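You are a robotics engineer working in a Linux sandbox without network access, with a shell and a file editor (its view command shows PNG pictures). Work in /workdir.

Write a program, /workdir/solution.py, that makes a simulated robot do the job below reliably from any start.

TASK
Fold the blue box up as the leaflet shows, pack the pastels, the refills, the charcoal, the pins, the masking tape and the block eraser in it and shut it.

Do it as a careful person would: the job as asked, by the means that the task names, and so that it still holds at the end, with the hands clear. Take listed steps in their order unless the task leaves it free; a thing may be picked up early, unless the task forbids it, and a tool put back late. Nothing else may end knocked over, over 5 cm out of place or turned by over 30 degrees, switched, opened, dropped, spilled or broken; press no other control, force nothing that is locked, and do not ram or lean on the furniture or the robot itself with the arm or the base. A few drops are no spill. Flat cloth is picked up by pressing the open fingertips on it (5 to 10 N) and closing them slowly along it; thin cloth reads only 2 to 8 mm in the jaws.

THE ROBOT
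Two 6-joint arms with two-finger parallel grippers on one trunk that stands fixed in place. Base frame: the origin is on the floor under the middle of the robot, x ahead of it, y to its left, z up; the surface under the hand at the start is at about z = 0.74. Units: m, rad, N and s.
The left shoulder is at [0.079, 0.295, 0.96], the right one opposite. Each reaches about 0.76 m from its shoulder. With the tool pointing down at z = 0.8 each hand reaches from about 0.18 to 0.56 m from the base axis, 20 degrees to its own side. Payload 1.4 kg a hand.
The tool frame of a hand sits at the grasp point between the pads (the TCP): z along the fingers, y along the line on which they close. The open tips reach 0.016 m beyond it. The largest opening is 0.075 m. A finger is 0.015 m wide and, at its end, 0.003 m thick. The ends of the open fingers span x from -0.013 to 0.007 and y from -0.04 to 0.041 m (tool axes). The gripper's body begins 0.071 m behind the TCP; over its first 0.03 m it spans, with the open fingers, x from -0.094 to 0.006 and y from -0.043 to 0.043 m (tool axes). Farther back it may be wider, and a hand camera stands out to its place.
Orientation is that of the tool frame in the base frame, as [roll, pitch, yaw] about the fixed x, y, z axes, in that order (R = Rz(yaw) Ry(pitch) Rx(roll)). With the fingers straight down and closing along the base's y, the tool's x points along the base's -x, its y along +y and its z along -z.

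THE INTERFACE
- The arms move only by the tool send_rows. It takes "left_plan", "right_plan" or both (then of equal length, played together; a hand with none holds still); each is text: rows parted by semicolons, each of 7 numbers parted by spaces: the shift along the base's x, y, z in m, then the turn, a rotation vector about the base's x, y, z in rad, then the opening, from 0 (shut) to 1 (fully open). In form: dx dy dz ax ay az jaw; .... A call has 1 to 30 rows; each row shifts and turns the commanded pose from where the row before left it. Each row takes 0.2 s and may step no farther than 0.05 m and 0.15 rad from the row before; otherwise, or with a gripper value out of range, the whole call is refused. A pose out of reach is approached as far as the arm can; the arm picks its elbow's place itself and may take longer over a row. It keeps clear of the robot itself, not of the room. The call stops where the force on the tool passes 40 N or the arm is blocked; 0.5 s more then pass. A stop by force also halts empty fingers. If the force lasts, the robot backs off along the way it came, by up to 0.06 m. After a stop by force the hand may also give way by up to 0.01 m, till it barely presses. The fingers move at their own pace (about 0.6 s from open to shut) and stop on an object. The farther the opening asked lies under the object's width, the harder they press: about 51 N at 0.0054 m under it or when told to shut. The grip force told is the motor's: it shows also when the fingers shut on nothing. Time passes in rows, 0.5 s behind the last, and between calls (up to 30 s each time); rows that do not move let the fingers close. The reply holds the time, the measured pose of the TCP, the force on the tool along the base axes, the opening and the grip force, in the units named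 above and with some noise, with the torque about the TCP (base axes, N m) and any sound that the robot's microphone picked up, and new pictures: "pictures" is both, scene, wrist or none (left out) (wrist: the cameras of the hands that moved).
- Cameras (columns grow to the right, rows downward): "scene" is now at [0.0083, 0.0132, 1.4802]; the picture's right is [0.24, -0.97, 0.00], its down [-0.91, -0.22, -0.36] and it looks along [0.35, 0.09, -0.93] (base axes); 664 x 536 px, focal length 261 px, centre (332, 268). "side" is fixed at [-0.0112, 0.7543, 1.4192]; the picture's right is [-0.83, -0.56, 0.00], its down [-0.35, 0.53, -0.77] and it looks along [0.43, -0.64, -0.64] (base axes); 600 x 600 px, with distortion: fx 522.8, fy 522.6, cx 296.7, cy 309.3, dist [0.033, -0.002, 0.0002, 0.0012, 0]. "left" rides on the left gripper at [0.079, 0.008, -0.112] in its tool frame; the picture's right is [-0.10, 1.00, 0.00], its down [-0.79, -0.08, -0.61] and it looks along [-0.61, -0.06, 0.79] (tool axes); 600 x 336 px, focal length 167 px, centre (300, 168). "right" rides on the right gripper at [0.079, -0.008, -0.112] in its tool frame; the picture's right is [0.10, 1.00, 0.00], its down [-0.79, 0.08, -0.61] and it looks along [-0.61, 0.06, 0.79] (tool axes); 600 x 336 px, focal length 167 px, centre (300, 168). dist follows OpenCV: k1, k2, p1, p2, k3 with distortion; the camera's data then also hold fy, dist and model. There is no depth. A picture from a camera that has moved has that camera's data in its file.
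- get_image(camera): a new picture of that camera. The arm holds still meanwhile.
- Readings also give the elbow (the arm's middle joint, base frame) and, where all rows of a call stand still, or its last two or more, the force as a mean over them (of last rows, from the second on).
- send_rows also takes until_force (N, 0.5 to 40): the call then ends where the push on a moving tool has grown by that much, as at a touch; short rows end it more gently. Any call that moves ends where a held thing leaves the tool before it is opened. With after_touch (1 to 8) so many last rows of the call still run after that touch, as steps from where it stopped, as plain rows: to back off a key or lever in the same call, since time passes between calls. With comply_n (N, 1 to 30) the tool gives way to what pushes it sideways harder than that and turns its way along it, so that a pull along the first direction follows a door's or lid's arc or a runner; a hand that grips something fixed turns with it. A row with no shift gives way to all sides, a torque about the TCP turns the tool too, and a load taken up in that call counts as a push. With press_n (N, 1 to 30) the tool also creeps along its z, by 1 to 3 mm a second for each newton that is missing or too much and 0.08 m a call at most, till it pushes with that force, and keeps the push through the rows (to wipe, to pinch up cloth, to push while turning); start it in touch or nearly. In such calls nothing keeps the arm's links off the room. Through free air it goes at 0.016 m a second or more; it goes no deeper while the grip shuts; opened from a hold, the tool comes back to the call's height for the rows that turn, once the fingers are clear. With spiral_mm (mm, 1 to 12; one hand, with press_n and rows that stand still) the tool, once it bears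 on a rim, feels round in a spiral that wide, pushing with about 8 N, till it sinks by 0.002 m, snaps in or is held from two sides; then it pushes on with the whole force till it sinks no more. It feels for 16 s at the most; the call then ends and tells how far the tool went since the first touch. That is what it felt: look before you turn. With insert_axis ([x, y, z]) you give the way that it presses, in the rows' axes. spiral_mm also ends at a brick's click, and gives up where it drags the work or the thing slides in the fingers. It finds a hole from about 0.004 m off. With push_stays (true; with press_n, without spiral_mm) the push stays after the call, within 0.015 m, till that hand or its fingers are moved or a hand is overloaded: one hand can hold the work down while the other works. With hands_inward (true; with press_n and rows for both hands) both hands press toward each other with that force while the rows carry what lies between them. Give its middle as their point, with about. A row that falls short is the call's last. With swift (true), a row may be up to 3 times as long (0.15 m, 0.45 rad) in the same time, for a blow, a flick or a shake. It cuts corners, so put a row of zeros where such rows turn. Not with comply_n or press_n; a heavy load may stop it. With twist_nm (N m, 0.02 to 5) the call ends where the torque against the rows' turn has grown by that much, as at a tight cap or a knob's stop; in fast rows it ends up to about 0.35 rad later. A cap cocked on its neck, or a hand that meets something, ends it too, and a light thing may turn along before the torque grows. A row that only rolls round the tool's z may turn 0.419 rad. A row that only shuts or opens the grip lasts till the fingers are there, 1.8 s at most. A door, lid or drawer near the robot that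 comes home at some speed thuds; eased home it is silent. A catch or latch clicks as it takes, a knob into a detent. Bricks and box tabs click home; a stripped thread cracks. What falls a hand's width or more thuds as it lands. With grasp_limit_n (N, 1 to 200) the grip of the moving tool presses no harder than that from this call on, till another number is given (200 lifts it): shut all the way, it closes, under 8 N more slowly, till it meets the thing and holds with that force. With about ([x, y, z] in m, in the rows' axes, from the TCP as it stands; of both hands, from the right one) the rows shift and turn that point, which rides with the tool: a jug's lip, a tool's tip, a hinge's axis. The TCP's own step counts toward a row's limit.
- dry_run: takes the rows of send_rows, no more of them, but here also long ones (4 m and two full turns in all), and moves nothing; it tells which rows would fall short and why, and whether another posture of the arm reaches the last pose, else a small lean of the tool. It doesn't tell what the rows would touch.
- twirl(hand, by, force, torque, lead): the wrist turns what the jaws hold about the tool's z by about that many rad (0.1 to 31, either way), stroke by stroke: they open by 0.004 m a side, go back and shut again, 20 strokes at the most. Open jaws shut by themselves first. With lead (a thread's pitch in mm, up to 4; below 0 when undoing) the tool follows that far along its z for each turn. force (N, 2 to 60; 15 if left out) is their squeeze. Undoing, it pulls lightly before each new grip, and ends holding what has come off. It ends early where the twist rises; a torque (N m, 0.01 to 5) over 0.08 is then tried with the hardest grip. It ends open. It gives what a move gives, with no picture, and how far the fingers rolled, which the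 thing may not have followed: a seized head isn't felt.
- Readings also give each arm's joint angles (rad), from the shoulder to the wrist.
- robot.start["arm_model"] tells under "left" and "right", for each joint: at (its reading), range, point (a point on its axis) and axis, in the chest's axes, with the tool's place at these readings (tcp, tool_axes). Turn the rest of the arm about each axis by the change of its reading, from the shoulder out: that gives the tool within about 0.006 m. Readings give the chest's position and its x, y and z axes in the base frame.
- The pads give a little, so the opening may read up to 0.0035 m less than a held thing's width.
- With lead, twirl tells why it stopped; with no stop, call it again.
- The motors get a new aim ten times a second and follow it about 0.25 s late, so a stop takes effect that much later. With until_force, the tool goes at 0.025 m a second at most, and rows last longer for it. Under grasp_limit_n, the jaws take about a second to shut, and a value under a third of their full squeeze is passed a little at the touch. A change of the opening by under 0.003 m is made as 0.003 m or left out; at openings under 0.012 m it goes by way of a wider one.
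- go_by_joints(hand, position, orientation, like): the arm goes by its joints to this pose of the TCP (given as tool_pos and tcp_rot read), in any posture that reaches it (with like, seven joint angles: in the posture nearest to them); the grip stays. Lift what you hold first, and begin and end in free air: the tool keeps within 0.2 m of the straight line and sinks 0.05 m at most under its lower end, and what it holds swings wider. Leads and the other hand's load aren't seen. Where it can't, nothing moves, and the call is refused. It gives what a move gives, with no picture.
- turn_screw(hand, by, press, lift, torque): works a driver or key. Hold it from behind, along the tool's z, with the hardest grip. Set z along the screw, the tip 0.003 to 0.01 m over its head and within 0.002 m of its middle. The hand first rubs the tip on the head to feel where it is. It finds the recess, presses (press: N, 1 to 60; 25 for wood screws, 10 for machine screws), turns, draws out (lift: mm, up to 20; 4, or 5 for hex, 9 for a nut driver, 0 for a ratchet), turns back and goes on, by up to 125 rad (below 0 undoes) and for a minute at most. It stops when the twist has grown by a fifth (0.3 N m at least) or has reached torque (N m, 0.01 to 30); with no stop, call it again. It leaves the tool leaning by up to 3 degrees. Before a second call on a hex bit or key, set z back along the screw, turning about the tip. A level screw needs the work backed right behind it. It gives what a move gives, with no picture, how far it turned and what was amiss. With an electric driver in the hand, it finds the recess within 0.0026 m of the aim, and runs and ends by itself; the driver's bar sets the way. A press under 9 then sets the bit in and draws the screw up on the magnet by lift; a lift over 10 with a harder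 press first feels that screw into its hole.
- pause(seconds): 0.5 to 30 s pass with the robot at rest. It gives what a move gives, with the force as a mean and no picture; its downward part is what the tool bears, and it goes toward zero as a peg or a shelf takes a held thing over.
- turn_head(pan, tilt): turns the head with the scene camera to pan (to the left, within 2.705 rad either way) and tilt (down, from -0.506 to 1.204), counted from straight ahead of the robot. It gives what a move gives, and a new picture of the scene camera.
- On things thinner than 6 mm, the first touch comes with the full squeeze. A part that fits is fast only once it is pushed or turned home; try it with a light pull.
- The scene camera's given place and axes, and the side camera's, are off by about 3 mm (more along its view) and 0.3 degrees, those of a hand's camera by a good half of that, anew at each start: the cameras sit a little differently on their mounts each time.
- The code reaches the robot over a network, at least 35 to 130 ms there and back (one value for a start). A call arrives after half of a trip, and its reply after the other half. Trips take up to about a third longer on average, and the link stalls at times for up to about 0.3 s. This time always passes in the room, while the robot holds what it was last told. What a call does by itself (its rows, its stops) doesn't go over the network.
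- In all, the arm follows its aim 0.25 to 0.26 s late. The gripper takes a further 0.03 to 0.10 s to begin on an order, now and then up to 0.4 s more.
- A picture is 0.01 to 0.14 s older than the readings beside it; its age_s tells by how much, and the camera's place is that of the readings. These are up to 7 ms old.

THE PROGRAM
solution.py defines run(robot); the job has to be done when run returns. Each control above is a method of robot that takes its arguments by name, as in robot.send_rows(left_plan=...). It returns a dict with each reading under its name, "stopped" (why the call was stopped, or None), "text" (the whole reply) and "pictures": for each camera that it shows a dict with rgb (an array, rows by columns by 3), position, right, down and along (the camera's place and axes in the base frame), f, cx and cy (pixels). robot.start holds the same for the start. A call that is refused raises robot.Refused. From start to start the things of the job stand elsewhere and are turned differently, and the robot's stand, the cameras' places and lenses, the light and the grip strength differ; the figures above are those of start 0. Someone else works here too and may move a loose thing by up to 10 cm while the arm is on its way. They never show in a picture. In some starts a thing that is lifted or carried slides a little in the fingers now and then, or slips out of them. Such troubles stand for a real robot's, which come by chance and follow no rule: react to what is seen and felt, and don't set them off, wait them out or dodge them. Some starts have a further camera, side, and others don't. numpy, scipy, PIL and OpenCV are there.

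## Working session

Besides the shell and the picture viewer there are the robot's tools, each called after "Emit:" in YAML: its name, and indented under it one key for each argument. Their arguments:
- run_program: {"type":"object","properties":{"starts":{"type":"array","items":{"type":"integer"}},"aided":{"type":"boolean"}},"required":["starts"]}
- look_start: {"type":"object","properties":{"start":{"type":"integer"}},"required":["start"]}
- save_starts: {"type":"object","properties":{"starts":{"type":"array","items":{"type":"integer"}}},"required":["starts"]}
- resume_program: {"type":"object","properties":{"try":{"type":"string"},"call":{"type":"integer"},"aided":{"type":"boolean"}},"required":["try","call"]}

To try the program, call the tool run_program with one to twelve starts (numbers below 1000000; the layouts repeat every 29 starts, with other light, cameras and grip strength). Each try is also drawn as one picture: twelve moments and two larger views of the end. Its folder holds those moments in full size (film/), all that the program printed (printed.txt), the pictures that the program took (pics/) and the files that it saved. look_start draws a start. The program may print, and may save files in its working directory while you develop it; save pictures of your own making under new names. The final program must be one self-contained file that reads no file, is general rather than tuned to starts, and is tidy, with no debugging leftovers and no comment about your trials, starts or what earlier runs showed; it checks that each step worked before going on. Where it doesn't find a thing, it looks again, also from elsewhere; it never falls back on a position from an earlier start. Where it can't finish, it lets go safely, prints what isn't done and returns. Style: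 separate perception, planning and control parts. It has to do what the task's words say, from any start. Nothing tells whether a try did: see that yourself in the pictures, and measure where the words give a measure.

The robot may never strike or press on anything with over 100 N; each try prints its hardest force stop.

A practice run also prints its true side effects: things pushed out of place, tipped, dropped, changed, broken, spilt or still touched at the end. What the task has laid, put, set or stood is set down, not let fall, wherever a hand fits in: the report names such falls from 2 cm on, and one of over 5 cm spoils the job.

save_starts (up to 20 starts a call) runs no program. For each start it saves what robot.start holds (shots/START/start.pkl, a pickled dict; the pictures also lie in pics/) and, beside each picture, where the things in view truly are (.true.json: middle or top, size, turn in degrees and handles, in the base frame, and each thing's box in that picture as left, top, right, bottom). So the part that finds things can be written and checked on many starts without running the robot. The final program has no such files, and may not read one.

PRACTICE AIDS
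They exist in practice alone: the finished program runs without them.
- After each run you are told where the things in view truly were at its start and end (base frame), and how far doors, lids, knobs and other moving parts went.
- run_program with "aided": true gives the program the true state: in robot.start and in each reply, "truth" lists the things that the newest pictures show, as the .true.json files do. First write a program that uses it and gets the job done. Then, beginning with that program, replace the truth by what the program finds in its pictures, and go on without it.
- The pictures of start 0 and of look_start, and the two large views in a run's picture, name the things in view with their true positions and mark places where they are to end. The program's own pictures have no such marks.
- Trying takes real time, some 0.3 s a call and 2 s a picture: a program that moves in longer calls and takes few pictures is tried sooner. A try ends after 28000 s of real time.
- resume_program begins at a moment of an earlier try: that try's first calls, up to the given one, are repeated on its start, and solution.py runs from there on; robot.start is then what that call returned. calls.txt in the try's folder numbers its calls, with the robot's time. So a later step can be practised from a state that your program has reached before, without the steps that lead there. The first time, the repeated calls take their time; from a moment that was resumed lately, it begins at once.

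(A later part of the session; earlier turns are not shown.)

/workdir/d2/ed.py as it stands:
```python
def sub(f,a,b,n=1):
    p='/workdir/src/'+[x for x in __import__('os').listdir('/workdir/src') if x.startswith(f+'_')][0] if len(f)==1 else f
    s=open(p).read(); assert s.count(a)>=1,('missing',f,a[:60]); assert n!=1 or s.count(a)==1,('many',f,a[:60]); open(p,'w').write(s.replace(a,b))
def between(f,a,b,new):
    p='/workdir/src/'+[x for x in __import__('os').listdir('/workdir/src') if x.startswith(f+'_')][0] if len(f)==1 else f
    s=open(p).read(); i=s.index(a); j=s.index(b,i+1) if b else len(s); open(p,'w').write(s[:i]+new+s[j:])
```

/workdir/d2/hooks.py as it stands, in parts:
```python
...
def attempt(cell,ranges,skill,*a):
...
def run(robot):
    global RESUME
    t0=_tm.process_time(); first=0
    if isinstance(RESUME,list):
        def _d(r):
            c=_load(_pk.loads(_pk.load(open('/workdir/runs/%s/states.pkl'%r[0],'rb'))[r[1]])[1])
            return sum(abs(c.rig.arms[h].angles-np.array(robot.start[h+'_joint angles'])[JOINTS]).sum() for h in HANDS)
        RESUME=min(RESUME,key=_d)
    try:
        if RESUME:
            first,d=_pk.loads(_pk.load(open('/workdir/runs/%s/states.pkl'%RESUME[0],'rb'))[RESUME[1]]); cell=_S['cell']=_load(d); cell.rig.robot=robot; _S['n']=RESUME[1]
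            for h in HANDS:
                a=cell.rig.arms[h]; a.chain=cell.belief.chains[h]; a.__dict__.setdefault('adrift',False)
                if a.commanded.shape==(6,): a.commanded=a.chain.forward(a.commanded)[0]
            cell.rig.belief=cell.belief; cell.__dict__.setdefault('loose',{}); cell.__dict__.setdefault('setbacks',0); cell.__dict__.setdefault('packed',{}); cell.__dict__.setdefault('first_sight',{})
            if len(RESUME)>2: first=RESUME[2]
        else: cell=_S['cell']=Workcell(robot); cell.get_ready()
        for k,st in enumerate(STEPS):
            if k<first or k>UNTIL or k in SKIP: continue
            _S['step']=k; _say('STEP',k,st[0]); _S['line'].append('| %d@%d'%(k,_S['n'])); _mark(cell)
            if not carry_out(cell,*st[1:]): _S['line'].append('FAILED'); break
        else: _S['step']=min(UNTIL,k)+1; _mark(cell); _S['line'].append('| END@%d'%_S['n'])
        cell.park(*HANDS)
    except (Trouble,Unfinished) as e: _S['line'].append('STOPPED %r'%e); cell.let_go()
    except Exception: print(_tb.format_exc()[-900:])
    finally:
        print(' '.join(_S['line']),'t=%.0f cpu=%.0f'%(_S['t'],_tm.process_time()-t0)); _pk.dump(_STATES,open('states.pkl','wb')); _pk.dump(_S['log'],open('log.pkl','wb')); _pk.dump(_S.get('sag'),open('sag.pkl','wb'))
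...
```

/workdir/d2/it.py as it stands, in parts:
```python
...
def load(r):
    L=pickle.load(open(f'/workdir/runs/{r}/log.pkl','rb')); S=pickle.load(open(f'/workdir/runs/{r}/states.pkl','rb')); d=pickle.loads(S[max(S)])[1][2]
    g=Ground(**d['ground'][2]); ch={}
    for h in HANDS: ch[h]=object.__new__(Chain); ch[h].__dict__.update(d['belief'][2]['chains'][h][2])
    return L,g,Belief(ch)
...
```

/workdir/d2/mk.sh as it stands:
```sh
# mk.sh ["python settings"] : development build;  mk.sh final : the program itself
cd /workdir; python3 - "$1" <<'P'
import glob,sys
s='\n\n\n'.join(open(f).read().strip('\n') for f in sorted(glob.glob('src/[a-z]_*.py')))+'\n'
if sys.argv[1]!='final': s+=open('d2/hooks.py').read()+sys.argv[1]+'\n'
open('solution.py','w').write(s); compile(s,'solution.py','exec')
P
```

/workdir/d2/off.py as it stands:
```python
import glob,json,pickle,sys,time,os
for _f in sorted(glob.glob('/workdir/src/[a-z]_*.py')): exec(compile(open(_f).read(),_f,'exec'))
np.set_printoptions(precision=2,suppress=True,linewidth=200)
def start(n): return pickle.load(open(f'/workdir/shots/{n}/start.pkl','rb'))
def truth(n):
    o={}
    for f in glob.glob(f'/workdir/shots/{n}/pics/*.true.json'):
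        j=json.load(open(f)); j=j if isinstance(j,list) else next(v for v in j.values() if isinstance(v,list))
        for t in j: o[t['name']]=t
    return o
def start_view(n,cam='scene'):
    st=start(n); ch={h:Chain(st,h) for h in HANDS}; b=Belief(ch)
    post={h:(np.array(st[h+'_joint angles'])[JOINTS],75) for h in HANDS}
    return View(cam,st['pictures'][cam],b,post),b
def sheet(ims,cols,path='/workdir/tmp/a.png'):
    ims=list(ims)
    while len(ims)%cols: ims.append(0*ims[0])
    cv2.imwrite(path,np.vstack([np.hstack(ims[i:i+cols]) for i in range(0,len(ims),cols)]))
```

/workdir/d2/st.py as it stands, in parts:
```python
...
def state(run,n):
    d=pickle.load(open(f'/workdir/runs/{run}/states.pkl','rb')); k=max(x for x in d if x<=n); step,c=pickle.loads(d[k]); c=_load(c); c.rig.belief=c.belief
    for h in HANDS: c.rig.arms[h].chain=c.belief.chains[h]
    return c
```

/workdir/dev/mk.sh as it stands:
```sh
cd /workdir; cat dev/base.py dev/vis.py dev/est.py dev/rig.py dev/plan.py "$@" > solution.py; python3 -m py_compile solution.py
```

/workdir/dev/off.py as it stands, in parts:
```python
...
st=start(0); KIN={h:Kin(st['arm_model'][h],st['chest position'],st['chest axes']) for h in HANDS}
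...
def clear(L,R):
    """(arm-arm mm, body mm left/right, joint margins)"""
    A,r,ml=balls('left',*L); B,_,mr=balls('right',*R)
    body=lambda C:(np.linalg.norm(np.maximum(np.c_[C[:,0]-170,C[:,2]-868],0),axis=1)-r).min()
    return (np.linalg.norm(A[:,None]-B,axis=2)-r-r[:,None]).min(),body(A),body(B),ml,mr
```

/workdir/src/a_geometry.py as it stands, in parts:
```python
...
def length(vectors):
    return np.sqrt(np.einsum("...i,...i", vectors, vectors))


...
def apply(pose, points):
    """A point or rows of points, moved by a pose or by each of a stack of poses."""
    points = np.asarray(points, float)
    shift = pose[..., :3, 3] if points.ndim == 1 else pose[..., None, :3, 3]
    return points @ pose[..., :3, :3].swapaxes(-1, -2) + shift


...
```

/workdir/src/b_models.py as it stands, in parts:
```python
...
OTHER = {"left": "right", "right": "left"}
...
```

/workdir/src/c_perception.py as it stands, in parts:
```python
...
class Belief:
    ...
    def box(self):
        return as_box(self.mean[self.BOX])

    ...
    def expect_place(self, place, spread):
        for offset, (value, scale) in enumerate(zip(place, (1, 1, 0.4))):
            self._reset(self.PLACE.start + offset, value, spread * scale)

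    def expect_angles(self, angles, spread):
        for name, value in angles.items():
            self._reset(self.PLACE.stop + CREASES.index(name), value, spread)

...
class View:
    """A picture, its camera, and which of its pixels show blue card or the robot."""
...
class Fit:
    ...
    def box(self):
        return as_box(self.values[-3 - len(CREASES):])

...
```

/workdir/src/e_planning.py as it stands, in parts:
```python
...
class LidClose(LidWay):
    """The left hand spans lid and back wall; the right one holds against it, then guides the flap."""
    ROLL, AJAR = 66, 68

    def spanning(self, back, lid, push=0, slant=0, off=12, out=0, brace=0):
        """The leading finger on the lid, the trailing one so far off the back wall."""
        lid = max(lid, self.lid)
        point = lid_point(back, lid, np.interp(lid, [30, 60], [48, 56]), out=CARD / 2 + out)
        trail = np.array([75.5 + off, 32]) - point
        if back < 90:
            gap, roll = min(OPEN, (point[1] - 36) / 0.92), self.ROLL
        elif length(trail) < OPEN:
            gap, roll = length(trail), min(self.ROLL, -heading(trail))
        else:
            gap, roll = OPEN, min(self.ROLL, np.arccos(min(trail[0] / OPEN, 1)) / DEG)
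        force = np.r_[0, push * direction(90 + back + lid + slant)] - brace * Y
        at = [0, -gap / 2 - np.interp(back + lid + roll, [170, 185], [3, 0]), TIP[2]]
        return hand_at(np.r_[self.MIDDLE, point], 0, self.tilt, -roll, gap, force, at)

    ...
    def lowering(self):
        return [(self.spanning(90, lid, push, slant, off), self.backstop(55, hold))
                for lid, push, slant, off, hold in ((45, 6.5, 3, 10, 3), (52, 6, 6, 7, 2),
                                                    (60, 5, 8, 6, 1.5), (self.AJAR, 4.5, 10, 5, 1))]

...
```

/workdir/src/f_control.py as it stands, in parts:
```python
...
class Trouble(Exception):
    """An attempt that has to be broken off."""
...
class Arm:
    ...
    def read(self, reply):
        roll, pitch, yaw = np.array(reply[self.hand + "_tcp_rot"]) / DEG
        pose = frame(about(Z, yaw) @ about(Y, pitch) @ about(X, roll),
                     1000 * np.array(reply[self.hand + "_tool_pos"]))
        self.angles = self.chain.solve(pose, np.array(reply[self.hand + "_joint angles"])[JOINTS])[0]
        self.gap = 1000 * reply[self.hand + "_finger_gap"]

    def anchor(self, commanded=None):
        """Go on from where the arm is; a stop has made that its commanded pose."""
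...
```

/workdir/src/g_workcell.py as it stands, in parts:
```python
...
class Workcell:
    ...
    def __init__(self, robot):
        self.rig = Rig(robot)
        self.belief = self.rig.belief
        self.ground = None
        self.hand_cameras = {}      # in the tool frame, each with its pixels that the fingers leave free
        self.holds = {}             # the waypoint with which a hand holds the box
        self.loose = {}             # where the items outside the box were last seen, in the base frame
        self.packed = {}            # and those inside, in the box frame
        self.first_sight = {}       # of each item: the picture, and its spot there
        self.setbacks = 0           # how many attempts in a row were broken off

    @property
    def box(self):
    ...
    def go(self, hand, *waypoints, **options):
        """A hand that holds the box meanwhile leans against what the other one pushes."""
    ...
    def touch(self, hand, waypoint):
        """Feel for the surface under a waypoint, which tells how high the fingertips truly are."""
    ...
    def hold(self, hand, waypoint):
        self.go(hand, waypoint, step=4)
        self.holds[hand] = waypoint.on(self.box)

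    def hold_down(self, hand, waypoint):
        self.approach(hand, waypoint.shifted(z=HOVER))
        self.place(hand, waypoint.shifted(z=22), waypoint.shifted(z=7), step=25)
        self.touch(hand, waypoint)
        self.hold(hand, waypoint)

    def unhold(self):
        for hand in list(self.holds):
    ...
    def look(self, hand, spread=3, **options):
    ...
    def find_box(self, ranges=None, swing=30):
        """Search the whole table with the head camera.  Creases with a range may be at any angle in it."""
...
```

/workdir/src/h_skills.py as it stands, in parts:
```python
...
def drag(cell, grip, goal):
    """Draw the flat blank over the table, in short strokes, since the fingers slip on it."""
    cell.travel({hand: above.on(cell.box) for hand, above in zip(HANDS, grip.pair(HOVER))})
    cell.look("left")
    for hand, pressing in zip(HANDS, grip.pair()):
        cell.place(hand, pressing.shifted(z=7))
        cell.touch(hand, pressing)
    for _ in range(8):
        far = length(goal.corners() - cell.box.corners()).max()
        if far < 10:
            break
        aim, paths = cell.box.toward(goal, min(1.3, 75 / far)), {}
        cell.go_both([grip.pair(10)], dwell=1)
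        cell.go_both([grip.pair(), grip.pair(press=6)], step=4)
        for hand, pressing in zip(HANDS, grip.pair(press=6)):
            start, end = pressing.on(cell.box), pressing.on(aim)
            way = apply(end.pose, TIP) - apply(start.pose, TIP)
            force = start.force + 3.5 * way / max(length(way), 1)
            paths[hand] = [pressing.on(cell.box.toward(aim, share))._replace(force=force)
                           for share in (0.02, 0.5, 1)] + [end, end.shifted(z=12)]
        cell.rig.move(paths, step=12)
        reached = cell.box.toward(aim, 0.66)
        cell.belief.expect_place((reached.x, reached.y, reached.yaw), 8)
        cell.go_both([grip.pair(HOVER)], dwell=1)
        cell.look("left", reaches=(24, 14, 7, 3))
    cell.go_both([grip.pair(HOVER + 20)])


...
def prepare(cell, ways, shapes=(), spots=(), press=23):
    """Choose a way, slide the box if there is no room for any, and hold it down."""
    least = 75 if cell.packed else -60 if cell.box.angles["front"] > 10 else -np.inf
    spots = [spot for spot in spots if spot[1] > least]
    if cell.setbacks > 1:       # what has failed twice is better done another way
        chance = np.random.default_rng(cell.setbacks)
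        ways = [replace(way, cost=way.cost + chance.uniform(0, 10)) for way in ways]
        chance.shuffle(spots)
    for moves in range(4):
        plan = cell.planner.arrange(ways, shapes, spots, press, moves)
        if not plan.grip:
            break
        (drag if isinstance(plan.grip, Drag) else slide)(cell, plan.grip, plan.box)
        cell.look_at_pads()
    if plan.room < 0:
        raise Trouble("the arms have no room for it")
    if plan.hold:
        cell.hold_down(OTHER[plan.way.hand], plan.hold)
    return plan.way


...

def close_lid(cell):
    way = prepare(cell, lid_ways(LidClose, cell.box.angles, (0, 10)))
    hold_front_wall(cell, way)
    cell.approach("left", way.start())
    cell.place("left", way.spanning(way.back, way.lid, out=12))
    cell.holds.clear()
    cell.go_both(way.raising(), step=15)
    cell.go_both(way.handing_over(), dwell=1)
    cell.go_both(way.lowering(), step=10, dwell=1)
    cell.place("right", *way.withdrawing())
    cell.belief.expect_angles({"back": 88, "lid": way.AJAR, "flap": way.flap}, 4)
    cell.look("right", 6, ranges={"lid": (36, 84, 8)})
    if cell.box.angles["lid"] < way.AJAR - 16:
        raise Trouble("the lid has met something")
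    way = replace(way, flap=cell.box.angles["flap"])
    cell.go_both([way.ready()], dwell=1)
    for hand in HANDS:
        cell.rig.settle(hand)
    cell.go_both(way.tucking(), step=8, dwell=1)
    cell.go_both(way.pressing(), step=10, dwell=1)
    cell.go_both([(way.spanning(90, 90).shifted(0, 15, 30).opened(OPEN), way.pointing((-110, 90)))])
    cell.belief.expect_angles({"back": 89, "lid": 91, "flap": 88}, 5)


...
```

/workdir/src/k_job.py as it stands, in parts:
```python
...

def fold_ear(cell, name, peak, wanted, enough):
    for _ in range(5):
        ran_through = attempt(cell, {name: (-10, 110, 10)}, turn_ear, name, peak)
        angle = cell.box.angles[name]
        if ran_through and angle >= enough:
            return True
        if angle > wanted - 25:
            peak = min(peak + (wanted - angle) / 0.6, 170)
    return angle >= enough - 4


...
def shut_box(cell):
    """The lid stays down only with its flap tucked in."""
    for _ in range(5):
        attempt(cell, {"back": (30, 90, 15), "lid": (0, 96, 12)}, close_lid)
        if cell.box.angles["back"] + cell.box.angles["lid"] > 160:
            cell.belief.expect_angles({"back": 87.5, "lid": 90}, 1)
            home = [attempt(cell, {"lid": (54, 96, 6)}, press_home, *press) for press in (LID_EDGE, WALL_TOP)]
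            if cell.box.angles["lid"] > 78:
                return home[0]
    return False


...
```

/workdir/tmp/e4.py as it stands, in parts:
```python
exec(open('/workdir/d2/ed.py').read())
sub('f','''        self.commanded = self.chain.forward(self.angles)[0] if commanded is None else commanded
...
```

```bash
cd /workdir; cp -r src src_bak_138; cat d2/st.py; python3 - <<'E'
exec(open('/workdir/d2/ed.py').read())
sub('f','''        self.gap = 1000 * reply[self.hand + "_finger_gap"]
''','''        self.gap = 1000 * reply[self.hand + "_finger_gap"]
        self.upthrust = reply[self.hand + "_ft_force"][2]
''')
sub('g','''        self.touch(hand, waypoint)
        self.hold(hand, waypoint)
''','''        self.touch(hand, waypoint)
        spare = max(40 - self.rig.arms[hand].upthrust, 8)       # a call stops where the force reads 40 N
        self.hold(hand, waypoint._replace(force=np.maximum(waypoint.force, -spare)))
''')
sub('g','''        self.setbacks = 0           # how many attempts in a row were broken off
''','''        self.setbacks = 0           # how many attempts in a row were broken off
        self.shunned = []           # spots of the box on which holding it down has just failed
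''')
sub('h','''    spots = [spot for spot in spots if spot[1] > least]
''','''    spots = [spot for spot in spots if spot[1] > least]
    spots = [spot for spot in spots if all(length(spot - other) > 5 for other in cell.shunned[-2:])] or spots
''')
sub('h','''        cell.hold_down(OTHER[plan.way.hand], plan.hold)
''','''        cell.shunned.append(apply(plan.hold.pose, plan.hold.at)[:2])
        cell.hold_down(OTHER[plan.way.hand], plan.hold)
        cell.shunned.clear()
''')
sub('k','''def fold_ear(cell, name, peak, wanted, enough):
    for _ in range(5):''','''def fold_ear(cell, name, peak, wanted, enough):
    for _ in range(8):''')
sub('e','''    """The left hand spans lid and back wall; the right one holds against it, then guides the flap."""
''','''    """The left hand spans lid and back wall; the right one holds against it, then guides the flap."""
    extra: float = 0    # degrees by which the left hand aims ahead of the lid
''')
sub('e','''        lid = max(lid, self.lid)
''','''        lid = max(lid, self.lid) + self.extra
''')
sub('h','''    cell.look("right", 6, ranges={"lid": (36, 84, 8)})
    if cell.box.angles["lid"] < way.AJAR - 16:
        raise Trouble("the lid has met something")
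''','''    for _ in range(3):      # a lid that lags would carry its flap over the right hand's fingers
        cell.look("right", 6, ranges={"lid": (36, 84, 8)})
        lag = 88 + way.AJAR - cell.box.angles["back"] - cell.box.angles["lid"]
        if lag > 16:
            raise Trouble("the lid has met something")
        if lag < 1.5:
            break
        way = replace(way, extra=min(way.extra + 1.3 * lag, 14))
        cell.go("left", way.lowering()[-1][0], dwell=1)
''')
sub('h','''    cell.belief.expect_angles({"back": 89, "lid": 91, "flap": 88}, 5)
''','''    cell.belief.expect_angles({"back": 89, "lid": 91}, 5)
    cell.find_box(LID_RANGES, swing=15)     # a lid that has sprung open would be in a hand's way
''')
sub('h','''def close_lid(cell):
''','''LID_RANGES = {"back": (30, 90, 15), "lid": (0, 96, 12)}


def close_lid(cell):
''')
sub('k','''    for _ in range(5):
        attempt(cell, {"back": (30, 90, 15), "lid": (0, 96, 12)}, close_lid)
''','''    for _ in range(8):
        attempt(cell, LID_RANGES, close_lid)
''')
sub('k','''{"back": 87.5, "lid": 90}, 1)''','''{"back": 87.5, "lid": 90, "flap": 87}, 1)''')
E
grep -n "class Waypoint" -A22 src/*.py; grep -n "def hand_at" -A12 src/*.py; grep -n "def lattice" -A3 src/*.py; sed -n 121,132p d2/hooks.py | cut -c1-260
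```

```text
exec(open('/workdir/d2/off.py').read()); exec(open('/workdir/d2/hooks.py').read().split("def _dump")[0].split("_call=Rig.call")[0])
_h=open('/workdir/d2/hooks.py').read(); exec(_h[_h.index('def _load'):_h.index('_STATES={}')])
def state(run,n):
    d=pickle.load(open(f'/workdir/runs/{run}/states.pkl','rb')); k=max(x for x in d if x<=n); step,c=pickle.loads(d[k]); c=_load(c); c.rig.belief=c.belief
    for h in HANDS: c.rig.arms[h].chain=c.belief.chains[h]
    return c
src/e_planning.py:5:class Waypoint(NamedTuple):
src/e_planning.py-6-    """A pose of the tool, its opening, and the load that its point `at` puts on the work."""
src/e_planning.py-7-    pose: np.ndarray
src/e_planning.py-8-    gap: float
src/e_planning.py-9-    force: np.ndarray = ZERO
src/e_planning.py-10-    at: np.ndarray = TIP
src/e_planning.py-11-    moment: np.ndarray = ZERO
src/e_planning.py-12-
src/e_planning.py-13-    def shifted(self, u=0, v=0, z=0):
src/e_planning.py-14-        return Waypoint(frame(origin=(u, v, z)) @ self.pose, self.gap, at=self.at)
src/e_planning.py-15-
src/e_planning.py-16-    def opened(self, gap):
src/e_planning.py-17-        return self._replace(gap=gap)
src/e_planning.py-18-
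src/e_planning.py-19-    def on(self, box):
src/e_planning.py-20-        """From the box frame to the base frame."""
src/e_planning.py-21-        turn = box.pose[:3, :3]
src/e_planning.py-22-        return self._replace(pose=box.pose @ self.pose, force=turn @ self.force,
src/e_planning.py-23-                             moment=turn @ self.moment)
src/e_planning.py-24-
src/e_planning.py-25-    @property
src/e_planning.py-26-    def wrench(self):
src/e_planning.py-27-        return np.r_[self.force, np.cross(self.pose[:3, :3] @ self.at, self.force) + self.moment]
src/e_planning.py:30:def hand_at(point, yaw=0, tilt=0, roll=0, gap=0, force=ZERO, at=TIP, moment=ZERO):
src/e_planning.py-31-    """The tool with its point `at` on a point; the fingers lean by tilt toward the yaw."""
src/e_planning.py-32-    turn, at = about(Z, yaw) @ about(Y, -tilt) @ about(X, roll) @ DOWN, np.array(at, float)
src/e_planning.py-33-    return Waypoint(frame(turn, point - turn @ at), gap, np.array(force, float), at, moment)
src/e_planning.py-34-
src/e_planning.py-35-
src/e_planning.py-36-PARKED = {hand: Waypoint(frame(DOWN, (250, 450 * SIDE[hand], 1000)), OPEN) for hand in HANDS}
src/e_planning.py-37-HOVER = 72          # height from which the fingertips come down, over the walls
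src/e_planning.py-38-
src/e_planning.py-39-
src/e_planning.py-40-# ---- the ways to do each fold, in the box frame --------------------------------------
src/e_planning.py-41-
src/e_planning.py-42-@dataclass
src/a_geometry.py:108:def lattice(*axes):
src/a_geometry.py-109-    return np.array(list(itertools.product(*axes)), float)
src/a_geometry.py-110-
src/a_geometry.py-111-
            if len(RESUME)>2: first=RESUME[2]
        else: cell=_S['cell']=Workcell(robot); cell.get_ready()
        for k,st in enumerate(STEPS):
            if k<first or k>UNTIL or k in SKIP: continue
            _S['step']=k; _say('STEP',k,st[0]); _S['line'].append('| %d@%d'%(k,_S['n'])); _mark(cell)
            if not carry_out(cell,*st[1:]): _S['line'].append('FAILED'); break
        else: _S['step']=min(UNTIL,k)+1; _mark(cell); _S['line'].append('| END@%d'%_S['n'])
        cell.park(*HANDS)
    except (Trouble,Unfinished) as e: _S['line'].append('STOPPED %r'%e); cell.let_go()
    except Exception: print(_tb.format_exc()[-900:])
    finally:
        print(' '.join(_S['line']),'t=%.0f cpu=%.0f'%(_S['t'],_tm.process_time()-t0)); _pk.dump(_STATES,open('states.pkl','wb')); _pk.dump(_S['log'],open('log.pkl','wb')); _pk.dump(_S.get('sag'),open('sag.pkl','wb'))
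```

```bash
cd /workdir; python3 - <<'E'
exec(open('/workdir/d2/ed.py').read())
sub('h','''{"back": 89, "lid": 91}, 5)''','''{"back": 89, "lid": 91, "flap": 88}, 5)''')
sub('k','''{"back": 87.5, "lid": 90, "flap": 87}, 1)''','''{"back": 87.5, "lid": 90}, 1)''')
sub('k','''    for _ in range(8):
        attempt(cell, LID_RANGES, close_lid)
''','''    untucked = {"flap": cell.box.angles["flap"]}
    for _ in range(8):
        cell.belief.expect_angles(untucked, 3)
        attempt(cell, LID_RANGES, close_lid)
''')
s=open('d2/hooks.py').read().replace("cell.__dict__.setdefault('loose',{});","cell.__dict__.setdefault('loose',{}); cell.__dict__.setdefault('shunned',[]);"); open('d2/hooks.py','w').write(s)
E
cat d2/off.py | head -20; cat > tmp/fb.py <<'E'
exec(open('/workdir/d2/st.py').read())
import time
for run in '138_start246 138_start275 138_start304 138_start262 138_start264 138_start242 138_start271'.split():
    L=pickle.load(open('runs/%s/log.pkl'%run,'rb')); n0=int(re.search(r'#(\d+) STEP 23',open('runs/%s/trace.txt'%run).read())[1])
    for r in [r for r in L if r['name']=='scene' and r['n']>n0][:2]:
        c=state(run,r['n']); t=r['truth']['blue box']
        c.belief.expect_place((t['centre'][0]*1e3-5,t['centre'][1]*1e3+8,t['yaw']+3),3)
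        c.belief.expect_angles({"back": 89, "lid": 91, "flap": 88}, 5)
        c.head_views=lambda: iter([View('scene',r['pic'],c.belief,r['post'])])
        t0=time.time(); c.find_box(LID_RANGES,swing=15); b=c.box
        print(run,r['n'],'err %.1f %.1f %.1f'%(b.x-t['centre'][0]*1e3,b.y-t['centre'][1]*1e3,b.yaw-t['yaw']),'back %.0f lid %.0f flap %.0f'%tuple(b.angles[n] for n in('back','lid','flap')),'%.1fs'%(time.time()-t0))
E
bash d2/mk.sh final && python3 tmp/fb.py
```

```text
import glob,json,pickle,sys,time,os
for _f in sorted(glob.glob('/workdir/src/[a-z]_*.py')): exec(compile(open(_f).read(),_f,'exec'))
np.set_printoptions(precision=2,suppress=True,linewidth=200)
def start(n): return pickle.load(open(f'/workdir/shots/{n}/start.pkl','rb'))
def truth(n):
    o={}
    for f in glob.glob(f'/workdir/shots/{n}/pics/*.true.json'):
        j=json.load(open(f)); j=j if isinstance(j,list) else next(v for v in j.values() if isinstance(v,list))
        for t in j: o[t['name']]=t
    return o
def start_view(n,cam='scene'):
    st=start(n); ch={h:Chain(st,h) for h in HANDS}; b=Belief(ch)
    post={h:(np.array(st[h+'_joint angles'])[JOINTS],75) for h in HANDS}
    return View(cam,st['pictures'][cam],b,post),b
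def sheet(ims,cols,path='/workdir/tmp/a.png'):
    ims=list(ims)
    while len(ims)%cols: ims.append(0*ims[0])
    cv2.imwrite(path,np.vstack([np.hstack(ims[i:i+cols]) for i in range(0,len(ims),cols)]))
138_start246 1022 err -3.0 -0.4 0.4 back 90 lid 97 flap 88 2.4s
138_start275 837 err -7.8 -0.5 -0.3 back 90 lid 91 flap 88 2.3s
138_start304 851 err -3.8 -1.2 0.2 back 88 lid 95 flap 88 2.4s
138_start262 934 err -4.0 -0.3 0.1 back 90 lid 89 flap 88 2.4s
138_start264 684 err -0.8 -0.5 1.2 back 94 lid 89 flap 88 2.4s
138_start242 774 err -3.6 0.1 0.7 back 51 lid 43 flap 77 2.4s
138_start242 789 err -5.2 2.4 0.2 back 54 lid 38 flap 80 2.3s
138_start271 803 err -2.5 4.3 0.3 back 54 lid 27 flap 78 2.4s
138_start271 819 err -4.7 4.4 0.0 back 53 lid 28 flap 92 2.4s
```

```bash
cd /workdir; bash d2/mk.sh "AID=False; WATCH=('close_lid',); CAMS=('right',)" && python3 -c "import solution; print('ok')"; python3 -m pyflakes solution.py 2>/dev/null | head -5
```

```text
ok
```

Emit:
run_program:
  starts: [242,271,300,329,274,303,218,305,306,307]
  aided: true

```text
start 242: the program ran to its end; ended at 1796 s after 847 calls; force stops 1, the hardest at 42 N; side effects: none; picture: runs/139_start242/film.png
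truly, at the start (base frame, m): blue box middle [0.499, -0.008, 0.741], turned 2.0 degrees; pastels middle [0.362, 0.369, 0.753], turned -64.0 degrees; blue box inside top [0.499, -0.006, 0.743], turned 2.0 degrees; refills middle [0.41, -0.303, 0.753], turned -89.0 degrees; charcoal middle [0.441, 0.4, 0.753], turned -74.0 degrees; pins middle [0.495, -0.307, 0.753], turned -99.0 degrees; masking tape middle [0.52, 0.431, 0.754], turned -65.0 degrees; block eraser middle [0.58, -0.311, 0.753], turned -90.0 degrees; blue box left lid wing middle [0.381, 0.181, 0.741], turned to 0.0 degrees (shut 90.0, open 0.0); blue box left back ear middle [0.375, 0.084, 0.741], turned to 0.0 degrees (shut 90.0, open 0.0); blue box lid middle [0.491, 0.182, 0.741], turned to 0.0 degrees (shut 90.0, open 0.0); blue box left side middle [0.379, -0.013, 0.741], turned to 0.0 degrees (shut 90.0, open 0.0); blue box back wall middle [0.495, 0.09, 0.741], turned to -0.0 degrees (shut 90.0, open 0.0); blue box lid flap middle [0.487, 0.27, 0.741], turned to 0.0 degrees (shut 90.0, open 0.0); cork pad middle [0.495, -0.307, 0.742], turned -93.0 degrees; felt pad middle [0.441, 0.4, 0.742], turned -68.0 degrees
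truly, at the end (base frame, m): blue box middle [0.368, -0.128, 0.741], turned -9.0 degrees; pastels middle [0.323, -0.1, 0.751], turned -8.0 degrees; blue box inside top [0.368, -0.127, 0.743], turned -9.0 degrees; refills middle [0.408, -0.149, 0.751], turned -9.0 degrees; charcoal middle [0.326, -0.152, 0.751], turned -8.0 degrees; pins middle [0.428, -0.11, 0.751], turned -107.0 degrees; masking tape middle [0.389, -0.09, 0.752], turned -74.0 degrees; block eraser middle [0.406, -0.176, 0.751], turned -8.0 degrees; felt pad middle [0.441, 0.4, 0.742], turned -68.0 degrees; blue box wall top middle [0.357, -0.198, 0.789], turned to 88.7 degrees (shut 90.0, open 0.0); blue box left front ear middle [0.291, -0.188, 0.765], turned to 89.6 degrees (shut 90.0, open 0.0); blue box front wall middle [0.357, -0.202, 0.765], turned to 89.4 degrees (shut 90.0, open 0.0); blue box inner wall middle [0.358, -0.195, 0.766], turned to 90.5 degrees (shut 90.0, open 0.0); blue box lid flap middle [0.358, -0.19, 0.77], turned to 87.0 degrees (shut 90.0, open 0.0); blue box right front ear middle [0.424, -0.209, 0.765], turned to 89.6 degrees (shut 90.0, open 0.0); cork pad middle [0.495, -0.307, 0.742], turned -93.0 degrees
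truly, parts that move: blue box left lid wing turns from 90 (shut) to 0 (open) degrees: 0 at the start, 0 to 151.8 on the way, 88.3 at the end; blue box left back ear turns from 90 (shut) to 0 (open) degrees: 0 at the start, -29 to 156.6 on the way, 89.4 at the end; blue box lid turns from 90 (shut) to 0 (open) degrees: 0 at the start, -1.1 to 94.5 on the way, 92.5 at the end; blue box left side turns from 90 (shut) to 0 (open) degrees: 0 at the start, 0 to 148.5 on the way, 89.7 at the end; blue box back wall turns from 90 (shut) to 0 (open) degrees: -0 at the start, -3.1 to 90.6 on the way, 87.5 at the end; blue box lid flap turns from 90 (shut) to 0 (open) degrees: 0 at the start, 0 to 142.1 on the way, 87 at the end; blue box left front ear turns from 90 (shut) to 0 (open) degrees: -0 at the start, -28.4 to 145.6 on the way, 89.6 at the end; blue box front wall turns from 90 (shut) to 0 (open) degrees: -0 at the start, -0.2 to 90.5 on the way, 89.4 at the end
| 0@12 pi:19 sw:86 | 1@89 pi:16 sw:48 sw:84 sw:90 | 2@174 <l:83 sw:87 | 3@201 <l:88 | 4@203 tu:84 | 5@234 tu:84 | 6@253 tu:90 | 7@271 tu:89 | 8@300 pi:4 pi:12 pi:18 cr:29,72/49,7/32 tu:91,109/79,75/100 pr:90 | 9@444 pi:20 sw:74 | 10@476 pi:10 pi:16 sw:88 | 11@539 [Trouble stopped in row 10 (left hand): the force on the tool passed ] pi:12 pi:19 sw:89 | 12@595 | 13@598 pas:+1-1 y0 | 14@618 ref:+1-1 y0 | 15@638 cha:+7-3 y2 | 16@660 pin:-5-1 y0 | 17@679 mas:+2+0 y0 | 18@701 blo:+2+1 y1 | 19@720 <l:88 | 20@723 <l:88 | 21@725 | 22@727 <l:90 <l:87 li:10,2 pu:34/38,4/-0 | 23@770 cl:87,100/94 pr:94 pr:96/92 | 24@844 | END@847 t=1796 cpu=173

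start 271: the program ran to its end; ended at 1713 s after 832 calls; force stops 1, the hardest at 43 N; side effects: none; picture: runs/139_start271/film.png
truly, at the start (base frame, m): blue box middle [0.499, -0.008, 0.741], turned 2.0 degrees; pastels middle [0.362, 0.369, 0.753], turned -64.0 degrees; blue box inside top [0.499, -0.006, 0.743], turned 2.0 degrees; refills middle [0.41, -0.303, 0.753], turned -89.0 degrees; charcoal middle [0.441, 0.4, 0.753], turned -74.0 degrees; pins middle [0.495, -0.307, 0.753], turned -99.0 degrees; masking tape middle [0.52, 0.431, 0.754], turned -65.0 degrees; block eraser middle [0.58, -0.311, 0.753], turned -90.0 degrees; blue box left lid wing middle [0.381, 0.181, 0.741], turned to 0.0 degrees (shut 90.0, open 0.0); blue box left back ear middle [0.375, 0.084, 0.741], turned to 0.0 degrees (shut 90.0, open 0.0); blue box lid middle [0.491, 0.182, 0.741], turned to 0.0 degrees (shut 90.0, open 0.0); blue box left side middle [0.379, -0.013, 0.741], turned to 0.0 degrees (shut 90.0, open 0.0); blue box back wall middle [0.495, 0.09, 0.741], turned to -0.0 degrees (shut 90.0, open 0.0); blue box lid flap middle [0.487, 0.27, 0.741], turned to 0.0 degrees (shut 90.0, open 0.0); cork pad middle [0.495, -0.307, 0.742], turned -93.0 degrees; felt pad middle [0.441, 0.4, 0.742], turned -68.0 degrees
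truly, at the end (base frame, m): blue box middle [0.35, -0.084, 0.741], turned -4.0 degrees; pastels middle [0.308, -0.06, 0.751], turned -3.0 degrees; blue box inside top [0.35, -0.082, 0.743], turned -4.0 degrees; refills middle [0.389, -0.101, 0.751], turned -3.0 degrees; charcoal middle [0.311, -0.111, 0.751], turned -3.0 degrees; pins middle [0.409, -0.058, 0.751], turned -102.0 degrees; masking tape middle [0.366, -0.042, 0.752], turned -62.0 degrees; block eraser middle [0.389, -0.122, 0.751], turned -3.0 degrees; felt pad middle [0.441, 0.4, 0.742], turned -68.0 degrees; blue box wall top middle [0.346, -0.154, 0.789], turned to 90.0 degrees (shut 90.0, open 0.0); cork pad middle [0.495, -0.307, 0.742], turned -93.0 degrees; blue box left front ear middle [0.278, -0.15, 0.765], turned to 89.6 degrees (shut 90.0, open 0.0); blue box front wall middle [0.345, -0.158, 0.765], turned to 89.4 degrees (shut 90.0, open 0.0); blue box inner wall middle [0.346, -0.151, 0.765], turned to 89.1 degrees (shut 90.0, open 0.0); blue box lid flap middle [0.346, -0.146, 0.767], turned to 86.1 degrees (shut 90.0, open 0.0); blue box right front ear middle [0.413, -0.159, 0.765], turned to 89.6 degrees (shut 90.0, open 0.0)
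truly, parts that move: blue box left lid wing turns from 90 (shut) to 0 (open) degrees: 0 at the start, 0 to 148.7 on the way, 87.7 at the end; blue box left back ear turns from 90 (shut) to 0 (open) degrees: 0 at the start, -28 to 156.5 on the way, 89.4 at the end; blue box lid turns from 90 (shut) to 0 (open) degrees: 0 at the start, -0.3 to 94.9 on the way, 93.5 at the end; blue box left side turns from 90 (shut) to 0 (open) degrees: 0 at the start, 0 to 148.1 on the way, 89.7 at the end; blue box back wall turns from 90 (shut) to 0 (open) degrees: -0 at the start, -0.6 to 90.6 on the way, 87.3 at the end; blue box lid flap turns from 90 (shut) to 0 (open) degrees: 0 at the start, 0 to 141 on the way, 86.1 at the end; blue box left front ear turns from 90 (shut) to 0 (open) degrees: -0 at the start, -27.8 to 145.7 on the way, 89.6 at the end; blue box front wall turns from 90 (shut) to 0 (open) degrees: -0 at the start, -0.2 to 90.5 on the way, 89.4 at the end
| 0@12 pi:21 sw:83 sw:88 | 1@112 pi:10 pi:23 sw:85 sw:88 | 2@200 <l:92/88 | 3@203 <l:85 sw:88 | 4@229 tu:85 | 5@248 tu:84 | 6@268 tu:89 | 7@286 tu:89 | 8@305 pi:5/9 pi:17 cr:29,68/48,14/31 tu:89,93/79,-5/100 pr:89 | 9@415 pi:17 sw:74 | 10@447 pi:7 pi:18 sw:87 | 11@508 [Trouble stopped in row 10 (left hand): the force on the tool passed ] pi:1 pi:17 sw:94 | 12@562 | 13@565 pas:+7-3 y0 pas:+4-4 y2 | 14@587 ref:+0+0 y1 | 15@607 cha:+8-3 y2 | 16@629 pin:-5+1 y0 | 17@648 [Trouble the masking tape is no longer between the fingers] mas:+5-2 y0 | 18@677 blo:-0+5 y2 | 19@697 <l:86 | 20@703 <l:94 | 21@706 | 22@708 <l:90 <l:78 tu:88 li:14,1 pu:40,2 | 23@761 cl:90,95 pr:88/95 pr:96 | 24@829 | END@832 t=1713 cpu=150

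start 300: the program ran to its end; ended at 1744 s after 851 calls; force stops 1, the hardest at 46 N; side effects: none; picture: runs/139_start300/film.png
truly, at the start (base frame, m): blue box middle [0.499, -0.008, 0.741], turned 2.0 degrees; pastels middle [0.362, 0.369, 0.753], turned -64.0 degrees; blue box inside top [0.499, -0.006, 0.743], turned 2.0 degrees; refills middle [0.41, -0.303, 0.753], turned -89.0 degrees; charcoal middle [0.441, 0.4, 0.753], turned -74.0 degrees; pins middle [0.495, -0.307, 0.753], turned -99.0 degrees; masking tape middle [0.52, 0.431, 0.754], turned -65.0 degrees; block eraser middle [0.58, -0.311, 0.753], turned -90.0 degrees; blue box left lid wing middle [0.381, 0.181, 0.741], turned to 0.0 degrees (shut 90.0, open 0.0); blue box left back ear middle [0.375, 0.084, 0.741], turned to 0.0 degrees (shut 90.0, open 0.0); blue box lid middle [0.491, 0.182, 0.741], turned to 0.0 degrees (shut 90.0, open 0.0); blue box lid flap middle [0.487, 0.27, 0.741], turned to 0.0 degrees (shut 90.0, open 0.0); blue box left front ear middle [0.383, -0.113, 0.741], turned to -0.0 degrees (shut 90.0, open 0.0); blue box back wall middle [0.495, 0.09, 0.741], turned to -0.0 degrees (shut 90.0, open 0.0); blue box left side middle [0.379, -0.013, 0.741], turned to 0.0 degrees (shut 90.0, open 0.0); felt pad middle [0.441, 0.4, 0.742], turned -68.0 degrees
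truly, at the end (base frame, m): blue box middle [0.39, -0.09, 0.741], turned 3.0 degrees; pastels middle [0.342, -0.071, 0.751], turned 3.0 degrees; blue box inside top [0.39, -0.088, 0.743], turned 3.0 degrees; refills middle [0.434, -0.102, 0.751], turned 2.0 degrees; charcoal middle [0.349, -0.119, 0.751], turned 2.0 degrees; pins middle [0.446, -0.059, 0.751], turned -96.0 degrees; masking tape middle [0.403, -0.047, 0.752], turned -63.0 degrees; block eraser middle [0.433, -0.131, 0.751], turned 4.0 degrees; felt pad middle [0.441, 0.4, 0.742], turned -68.0 degrees; blue box left front ear middle [0.326, -0.164, 0.765], turned to 89.6 degrees (shut 90.0, open 0.0); cork pad middle [0.495, -0.307, 0.742], turned -93.0 degrees; blue box wall top middle [0.393, -0.161, 0.788], turned to 91.7 degrees (shut 90.0, open 0.0); blue box front wall middle [0.393, -0.164, 0.765], turned to 89.4 degrees (shut 90.0, open 0.0); blue box inner wall middle [0.393, -0.157, 0.765], turned to 87.4 degrees (shut 90.0, open 0.0); blue box lid flap middle [0.393, -0.152, 0.767], turned to 86.2 degrees (shut 90.0, open 0.0); blue box left side middle [0.293, -0.094, 0.765], turned to 89.7 degrees (shut 90.0, open 0.0)
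truly, parts that move: blue box left lid wing turns from 90 (shut) to 0 (open) degrees: 0 at the start, 0 to 157.7 on the way, 92.5 at the end; blue box left back ear turns from 90 (shut) to 0 (open) degrees: 0 at the start, -27 to 156.8 on the way, 89.4 at the end; blue box lid turns from 90 (shut) to 0 (open) degrees: 0 at the start, -0.4 to 95 on the way, 93.4 at the end; blue box lid flap turns from 90 (shut) to 0 (open) degrees: 0 at the start, 0 to 137.4 on the way, 86.2 at the end; blue box left front ear turns from 90 (shut) to 0 (open) degrees: -0 at the start, -26.6 to 145.4 on the way, 89.6 at the end; blue box back wall turns from 90 (shut) to 0 (open) degrees: -0 at the start, -1.5 to 90.6 on the way, 87.3 at the end; blue box left side turns from 90 (shut) to 0 (open) degrees: 0 at the start, 0 to 147.4 on the way, 89.7 at the end; blue box front wall turns from 90 (shut) to 0 (open) degrees: -0 at the start, -0.2 to 90.5 on the way, 89.4 at the end
| 0@12 pi:20 sw:87 | 1@85 pi:18 sw:83 sw:89 | 2@140 <l:83 sw:90 | 3@169 <l:79/89 sw:89 | 4@196 tu:84 | 5@228 tu:83 | 6@247 tu:88 | 7@266 tu:89 | 8@285 pi:4 pi:14 pi:17 cr:20,62/46,28/39 tu:89,102/79,45/100 pr:90 | 9@441 pi:18 sw:71 | 10@474 pi:13 pi:26 sw:85 sw:92 | 11@564 [Trouble stopped in row 10 (left hand): the force on the tool passed ] pi:15 sw:94 | 12@603 | 13@606 pas:+4-2 y0 | 14@626 ref:+1-0 y0 | 15@645 cha:+2-1 y2 | 16@666 pin:-2-0 y0 | 17@685 mas:+2+0 y0 | 18@704 [Trouble no sign of the block eraser] blo:-1-2 y0 | 19@729 <l:94 | 20@732 <l:94 | 21@734 | 22@736 <l:89 <l:89 li:14,0 pu:38,3 | 23@780 cl:88,100/93 pr:88/95 pr:89/93 | 24@848 | END@851 t=1743 cpu=184

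start 329: the program ran to its end; ended at 1841 s after 914 calls; force stops 2, the hardest at 47 N; side effects: none; picture: runs/139_start329/film.png
truly, at the start (base frame, m): blue box middle [0.499, -0.008, 0.741], turned 2.0 degrees; pastels middle [0.362, 0.369, 0.753], turned -64.0 degrees; blue box inside top [0.499, -0.006, 0.743], turned 2.0 degrees; refills middle [0.41, -0.303, 0.753], turned -89.0 degrees; charcoal middle [0.441, 0.4, 0.753], turned -74.0 degrees; pins middle [0.495, -0.307, 0.753], turned -99.0 degrees; masking tape middle [0.52, 0.431, 0.754], turned -65.0 degrees; block eraser middle [0.58, -0.311, 0.753], turned -90.0 degrees; blue box left lid wing middle [0.381, 0.181, 0.741], turned to 0.0 degrees (shut 90.0, open 0.0); blue box left front ear middle [0.383, -0.113, 0.741], turned to -0.0 degrees (shut 90.0, open 0.0); blue box left back ear middle [0.375, 0.084, 0.741], turned to 0.0 degrees (shut 90.0, open 0.0); blue box left side middle [0.379, -0.013, 0.741], turned to 0.0 degrees (shut 90.0, open 0.0); blue box lid middle [0.491, 0.182, 0.741], turned to 0.0 degrees (shut 90.0, open 0.0); blue box lid flap middle [0.487, 0.27, 0.741], turned to 0.0 degrees (shut 90.0, open 0.0); blue box back wall middle [0.495, 0.09, 0.741], turned to -0.0 degrees (shut 90.0, open 0.0); blue box front wall middle [0.503, -0.105, 0.741], turned to -0.0 degrees (shut 90.0, open 0.0)
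truly, at the end (base frame, m): blue box middle [0.336, -0.088, 0.741], turned -1.0 degrees; pastels middle [0.288, -0.065, 0.751], turned -1.0 degrees; blue box inside top [0.336, -0.087, 0.743], turned -1.0 degrees; refills middle [0.379, -0.106, 0.751], turned -1.0 degrees; charcoal middle [0.297, -0.117, 0.751], turned -1.0 degrees; pins middle [0.394, -0.062, 0.751], turned -100.0 degrees; masking tape middle [0.353, -0.047, 0.752], turned -93.0 degrees; block eraser middle [0.378, -0.13, 0.751], turned -1.0 degrees; felt pad middle [0.441, 0.4, 0.742], turned -68.0 degrees; blue box wall top middle [0.335, -0.159, 0.789], turned to 90.5 degrees (shut 90.0, open 0.0); blue box left front ear middle [0.267, -0.158, 0.765], turned to 89.6 degrees (shut 90.0, open 0.0); blue box front wall middle [0.335, -0.163, 0.765], turned to 89.4 degrees (shut 90.0, open 0.0); cork pad middle [0.495, -0.308, 0.742], turned -93.0 degrees; blue box inner wall middle [0.335, -0.155, 0.765], turned to 88.6 degrees (shut 90.0, open 0.0); blue box lid flap middle [0.335, -0.151, 0.77], turned to 87.0 degrees (shut 90.0, open 0.0); blue box right front ear middle [0.402, -0.161, 0.765], turned to 89.6 degrees (shut 90.0, open 0.0)
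truly, parts that move: blue box left lid wing turns from 90 (shut) to 0 (open) degrees: 0 at the start, 0 to 155.7 on the way, 90.1 at the end; blue box left front ear turns from 90 (shut) to 0 (open) degrees: -0 at the start, -27.8 to 145.5 on the way, 89.6 at the end; blue box left back ear turns from 90 (shut) to 0 (open) degrees: 0 at the start, -27.8 to 156.5 on the way, 89.4 at the end; blue box left side turns from 90 (shut) to 0 (open) degrees: 0 at the start, 0 to 148 on the way, 89.6 at the end; blue box lid turns from 90 (shut) to 0 (open) degrees: 0 at the start, -0.4 to 94.5 on the way, 92.5 at the end; blue box lid flap turns from 90 (shut) to 0 (open) degrees: 0 at the start, 0 to 142.2 on the way, 87 at the end; blue box back wall turns from 90 (shut) to 0 (open) degrees: -0 at the start, -4 to 90.6 on the way, 87.3 at the end; blue box front wall turns from 90 (shut) to 0 (open) degrees: -0 at the start, -0.2 to 90.5 on the way, 89.4 at the end
| 0@12 pi:19/12 sw:87 | 1@100 pi:8 pi:23 sw:86 | 2@151 <l:81/84 sw:89 | 3@175 <l:86 | 4@182 tu:84 | 5@203 tu:85 | 6@223 tu:92 | 7@240 tu:89 | 8@271 pi:4 pi:10/14 pi:15/18 pi:19/23 cr:35,16/8,35/43 [Trouble stopped in row 16 (right hand): the force on the tool passed] tu:50,28/8,28/52 cr:32,72/47,5/32 tu:89,50/77,104 pr:90 | 9@493 pi:16 sw:74 | 10@528 pi:18 sw:91 | 11@576 [Trouble stopped in row 10 (left hand): the force on the tool passed ] pi:0 pi:16 sw:95 | 12@636 | 13@639 pas:+6-3 y2 pas:-1+1 y0 | 14@674 ref:+3-2 y0 | 15@693 cha:+6-1 y2 | 16@714 pin:-3-1 y0 | 17@733 mas:+1-2 y0 | 18@753 blo:-0+2 y3 | 19@773 <l:91 | 20@776 <l:95 | 21@778 | 22@780 <l:90 <l:87 li:13,0 pu:38,3 | 23@825 cl:96,85/93 pr:87/94 pr:93 | 24@911 | END@914 t=1841 cpu=181

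start 274: the program ran to its end; ended at 1634 s after 743 calls; force stops 1, the hardest at 48 N; side effects: none; picture: runs/139_start274/film.png
truly, at the start (base frame, m): blue box middle [0.424, -0.102, 0.741], turned -13.0 degrees; pastels middle [0.472, 0.266, 0.753], turned 94.0 degrees; blue box inside top [0.424, -0.1, 0.743], turned -13.0 degrees; refills middle [0.271, -0.377, 0.753], turned -87.0 degrees; charcoal middle [0.387, 0.266, 0.753], turned 84.0 degrees; pins middle [0.356, -0.379, 0.753], turned -97.0 degrees; masking tape middle [0.302, 0.265, 0.754], turned 93.0 degrees; block eraser middle [0.441, -0.381, 0.753], turned -88.0 degrees; blue box inner wall middle [0.39, -0.249, 0.741], turned to 0.0 degrees (shut 90.0, open 0.0); blue box wall top middle [0.396, -0.224, 0.741], turned to -0.0 degrees (shut 90.0, open 0.0); blue box front wall middle [0.402, -0.197, 0.741], turned to -0.0 degrees (shut 90.0, open 0.0); blue box left front ear middle [0.285, -0.173, 0.741], turned to -0.0 degrees (shut 90.0, open 0.0); cork pad middle [0.356, -0.379, 0.742], turned -91.0 degrees; blue box left back ear middle [0.329, 0.019, 0.741], turned to 0.0 degrees (shut 90.0, open 0.0); blue box left lid wing middle [0.36, 0.111, 0.741], turned to 0.0 degrees (shut 90.0, open 0.0); blue box left side middle [0.307, -0.075, 0.741], turned to 0.0 degrees (shut 90.0, open 0.0)
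truly, at the end (base frame, m): blue box middle [0.377, -0.1, 0.741], turned -7.0 degrees; pastels middle [0.332, -0.073, 0.751], turned -7.0 degrees; blue box inside top [0.377, -0.099, 0.743], turned -7.0 degrees; refills middle [0.414, -0.121, 0.751], turned -7.0 degrees; pins middle [0.439, -0.079, 0.751], turned -104.0 degrees; masking tape middle [0.396, -0.06, 0.752], turned -66.0 degrees; block eraser middle [0.413, -0.148, 0.751], turned -5.0 degrees; cork pad middle [0.356, -0.379, 0.742], turned -91.0 degrees; felt pad middle [0.391, 0.272, 0.742], turned 88.0 degrees; blue box wall top middle [0.369, -0.171, 0.789], turned to 88.2 degrees (shut 90.0, open 0.0); blue box left front ear middle [0.302, -0.163, 0.765], turned to 89.6 degrees (shut 90.0, open 0.0); blue box front wall middle [0.368, -0.174, 0.765], turned to 89.4 degrees (shut 90.0, open 0.0); rocker button middle [0.53, -0.53, 0.748], turned -90.0 degrees; blue box inner wall middle [0.369, -0.167, 0.766], turned to 90.9 degrees (shut 90.0, open 0.0); blue box lid flap middle [0.37, -0.163, 0.77], turned to 87.0 degrees (shut 90.0, open 0.0); square button middle [0.53, -0.585, 0.748], turned -90.0 degrees
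truly, parts that move: blue box inner wall turns from 90 (shut) to 0 (open) degrees: 0 at the start, -2.7 to 111.2 on the way, 90.9 at the end; blue box wall top turns from 90 (shut) to 0 (open) degrees: -0 at the start, -4.2 to 90.1 on the way, 88.2 at the end; blue box front wall turns from 90 (shut) to 0 (open) degrees: -0 at the start, -0.2 to 90.5 on the way, 89.4 at the end; blue box left front ear turns from 90 (shut) to 0 (open) degrees: -0 at the start, -27.8 to 145.9 on the way, 89.6 at the end; blue box left back ear turns from 90 (shut) to 0 (open) degrees: 0 at the start, -28.2 to 157 on the way, 89.9 at the end; blue box left lid wing turns from 90 (shut) to 0 (open) degrees: 0 at the start, 0 to 150.2 on the way, 87.7 at the end; blue box left side turns from 90 (shut) to 0 (open) degrees: 0 at the start, 0 to 148.3 on the way, 89.4 at the end; blue box lid turns from 90 (shut) to 0 (open) degrees: 0 at the start, -0.5 to 92.9 on the way, 92.5 at the end
| 0@12 pi:8 pi:18 sw:87 | 1@61 pi:10 pi:24 sw:86 | 2@114 <l:84 sw:90 | 3@137 <l:86 | 4@140 tu:84 | 5@160 tu:84 | 6@180 tu:90 | 7@197 [Trouble stopped in row 2 (right hand): the force on the tool passed ] tu:-1 tu:90 | 8@237 pi:9 pi:20 cr:42,39/46,30/22 tu:89,105/74,26/105 pr:90 | 9@376 pi:19 sw:72 | 10@407 pi:10 pi:24 sw:88 | 11@469 pi:15 sw:88 | 12@503 | 13@506 pas:+0-1 y1 | 14@523 ref:+0-1 y2 | 15@542 cha:+5-2 y2 | 16@560 pin:+0+0 y0 | 17@579 mas:+0-3 y0 | 18@600 blo:-2-2 y1 | 19@619 <l:88 | 20@622 <l:87 | 21@624 | 22@626 <l:91 <l:90 li:15,-2 pu:37,-0 | 23@675 cl:93/89,93 pr:94 pr:102/92 | 24@740 | END@743 t=1634 cpu=191

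start 303: the program ran to its end; ended at 1814 s after 847 calls; force stops 1, the hardest at 45 N; side effects: none; picture: runs/139_start303/film.png
truly, at the start (base frame, m): blue box middle [0.424, -0.102, 0.741], turned -13.0 degrees; pastels middle [0.472, 0.266, 0.753], turned 94.0 degrees; blue box inside top [0.424, -0.1, 0.743], turned -13.0 degrees; refills middle [0.271, -0.377, 0.753], turned -87.0 degrees; charcoal middle [0.387, 0.266, 0.753], turned 84.0 degrees; pins middle [0.356, -0.379, 0.753], turned -97.0 degrees; masking tape middle [0.302, 0.265, 0.754], turned 93.0 degrees; block eraser middle [0.441, -0.381, 0.753], turned -88.0 degrees; blue box left front ear middle [0.285, -0.173, 0.741], turned to -0.0 degrees (shut 90.0, open 0.0); blue box inner wall middle [0.39, -0.249, 0.741], turned to 0.0 degrees (shut 90.0, open 0.0); blue box wall top middle [0.396, -0.224, 0.741], turned to -0.0 degrees (shut 90.0, open 0.0); blue box front wall middle [0.402, -0.197, 0.741], turned to -0.0 degrees (shut 90.0, open 0.0); cork pad middle [0.356, -0.379, 0.742], turned -91.0 degrees; blue box left back ear middle [0.329, 0.019, 0.741], turned to 0.0 degrees (shut 90.0, open 0.0); blue box left side middle [0.307, -0.075, 0.741], turned to 0.0 degrees (shut 90.0, open 0.0); blue box left lid wing middle [0.36, 0.111, 0.741], turned to 0.0 degrees (shut 90.0, open 0.0)
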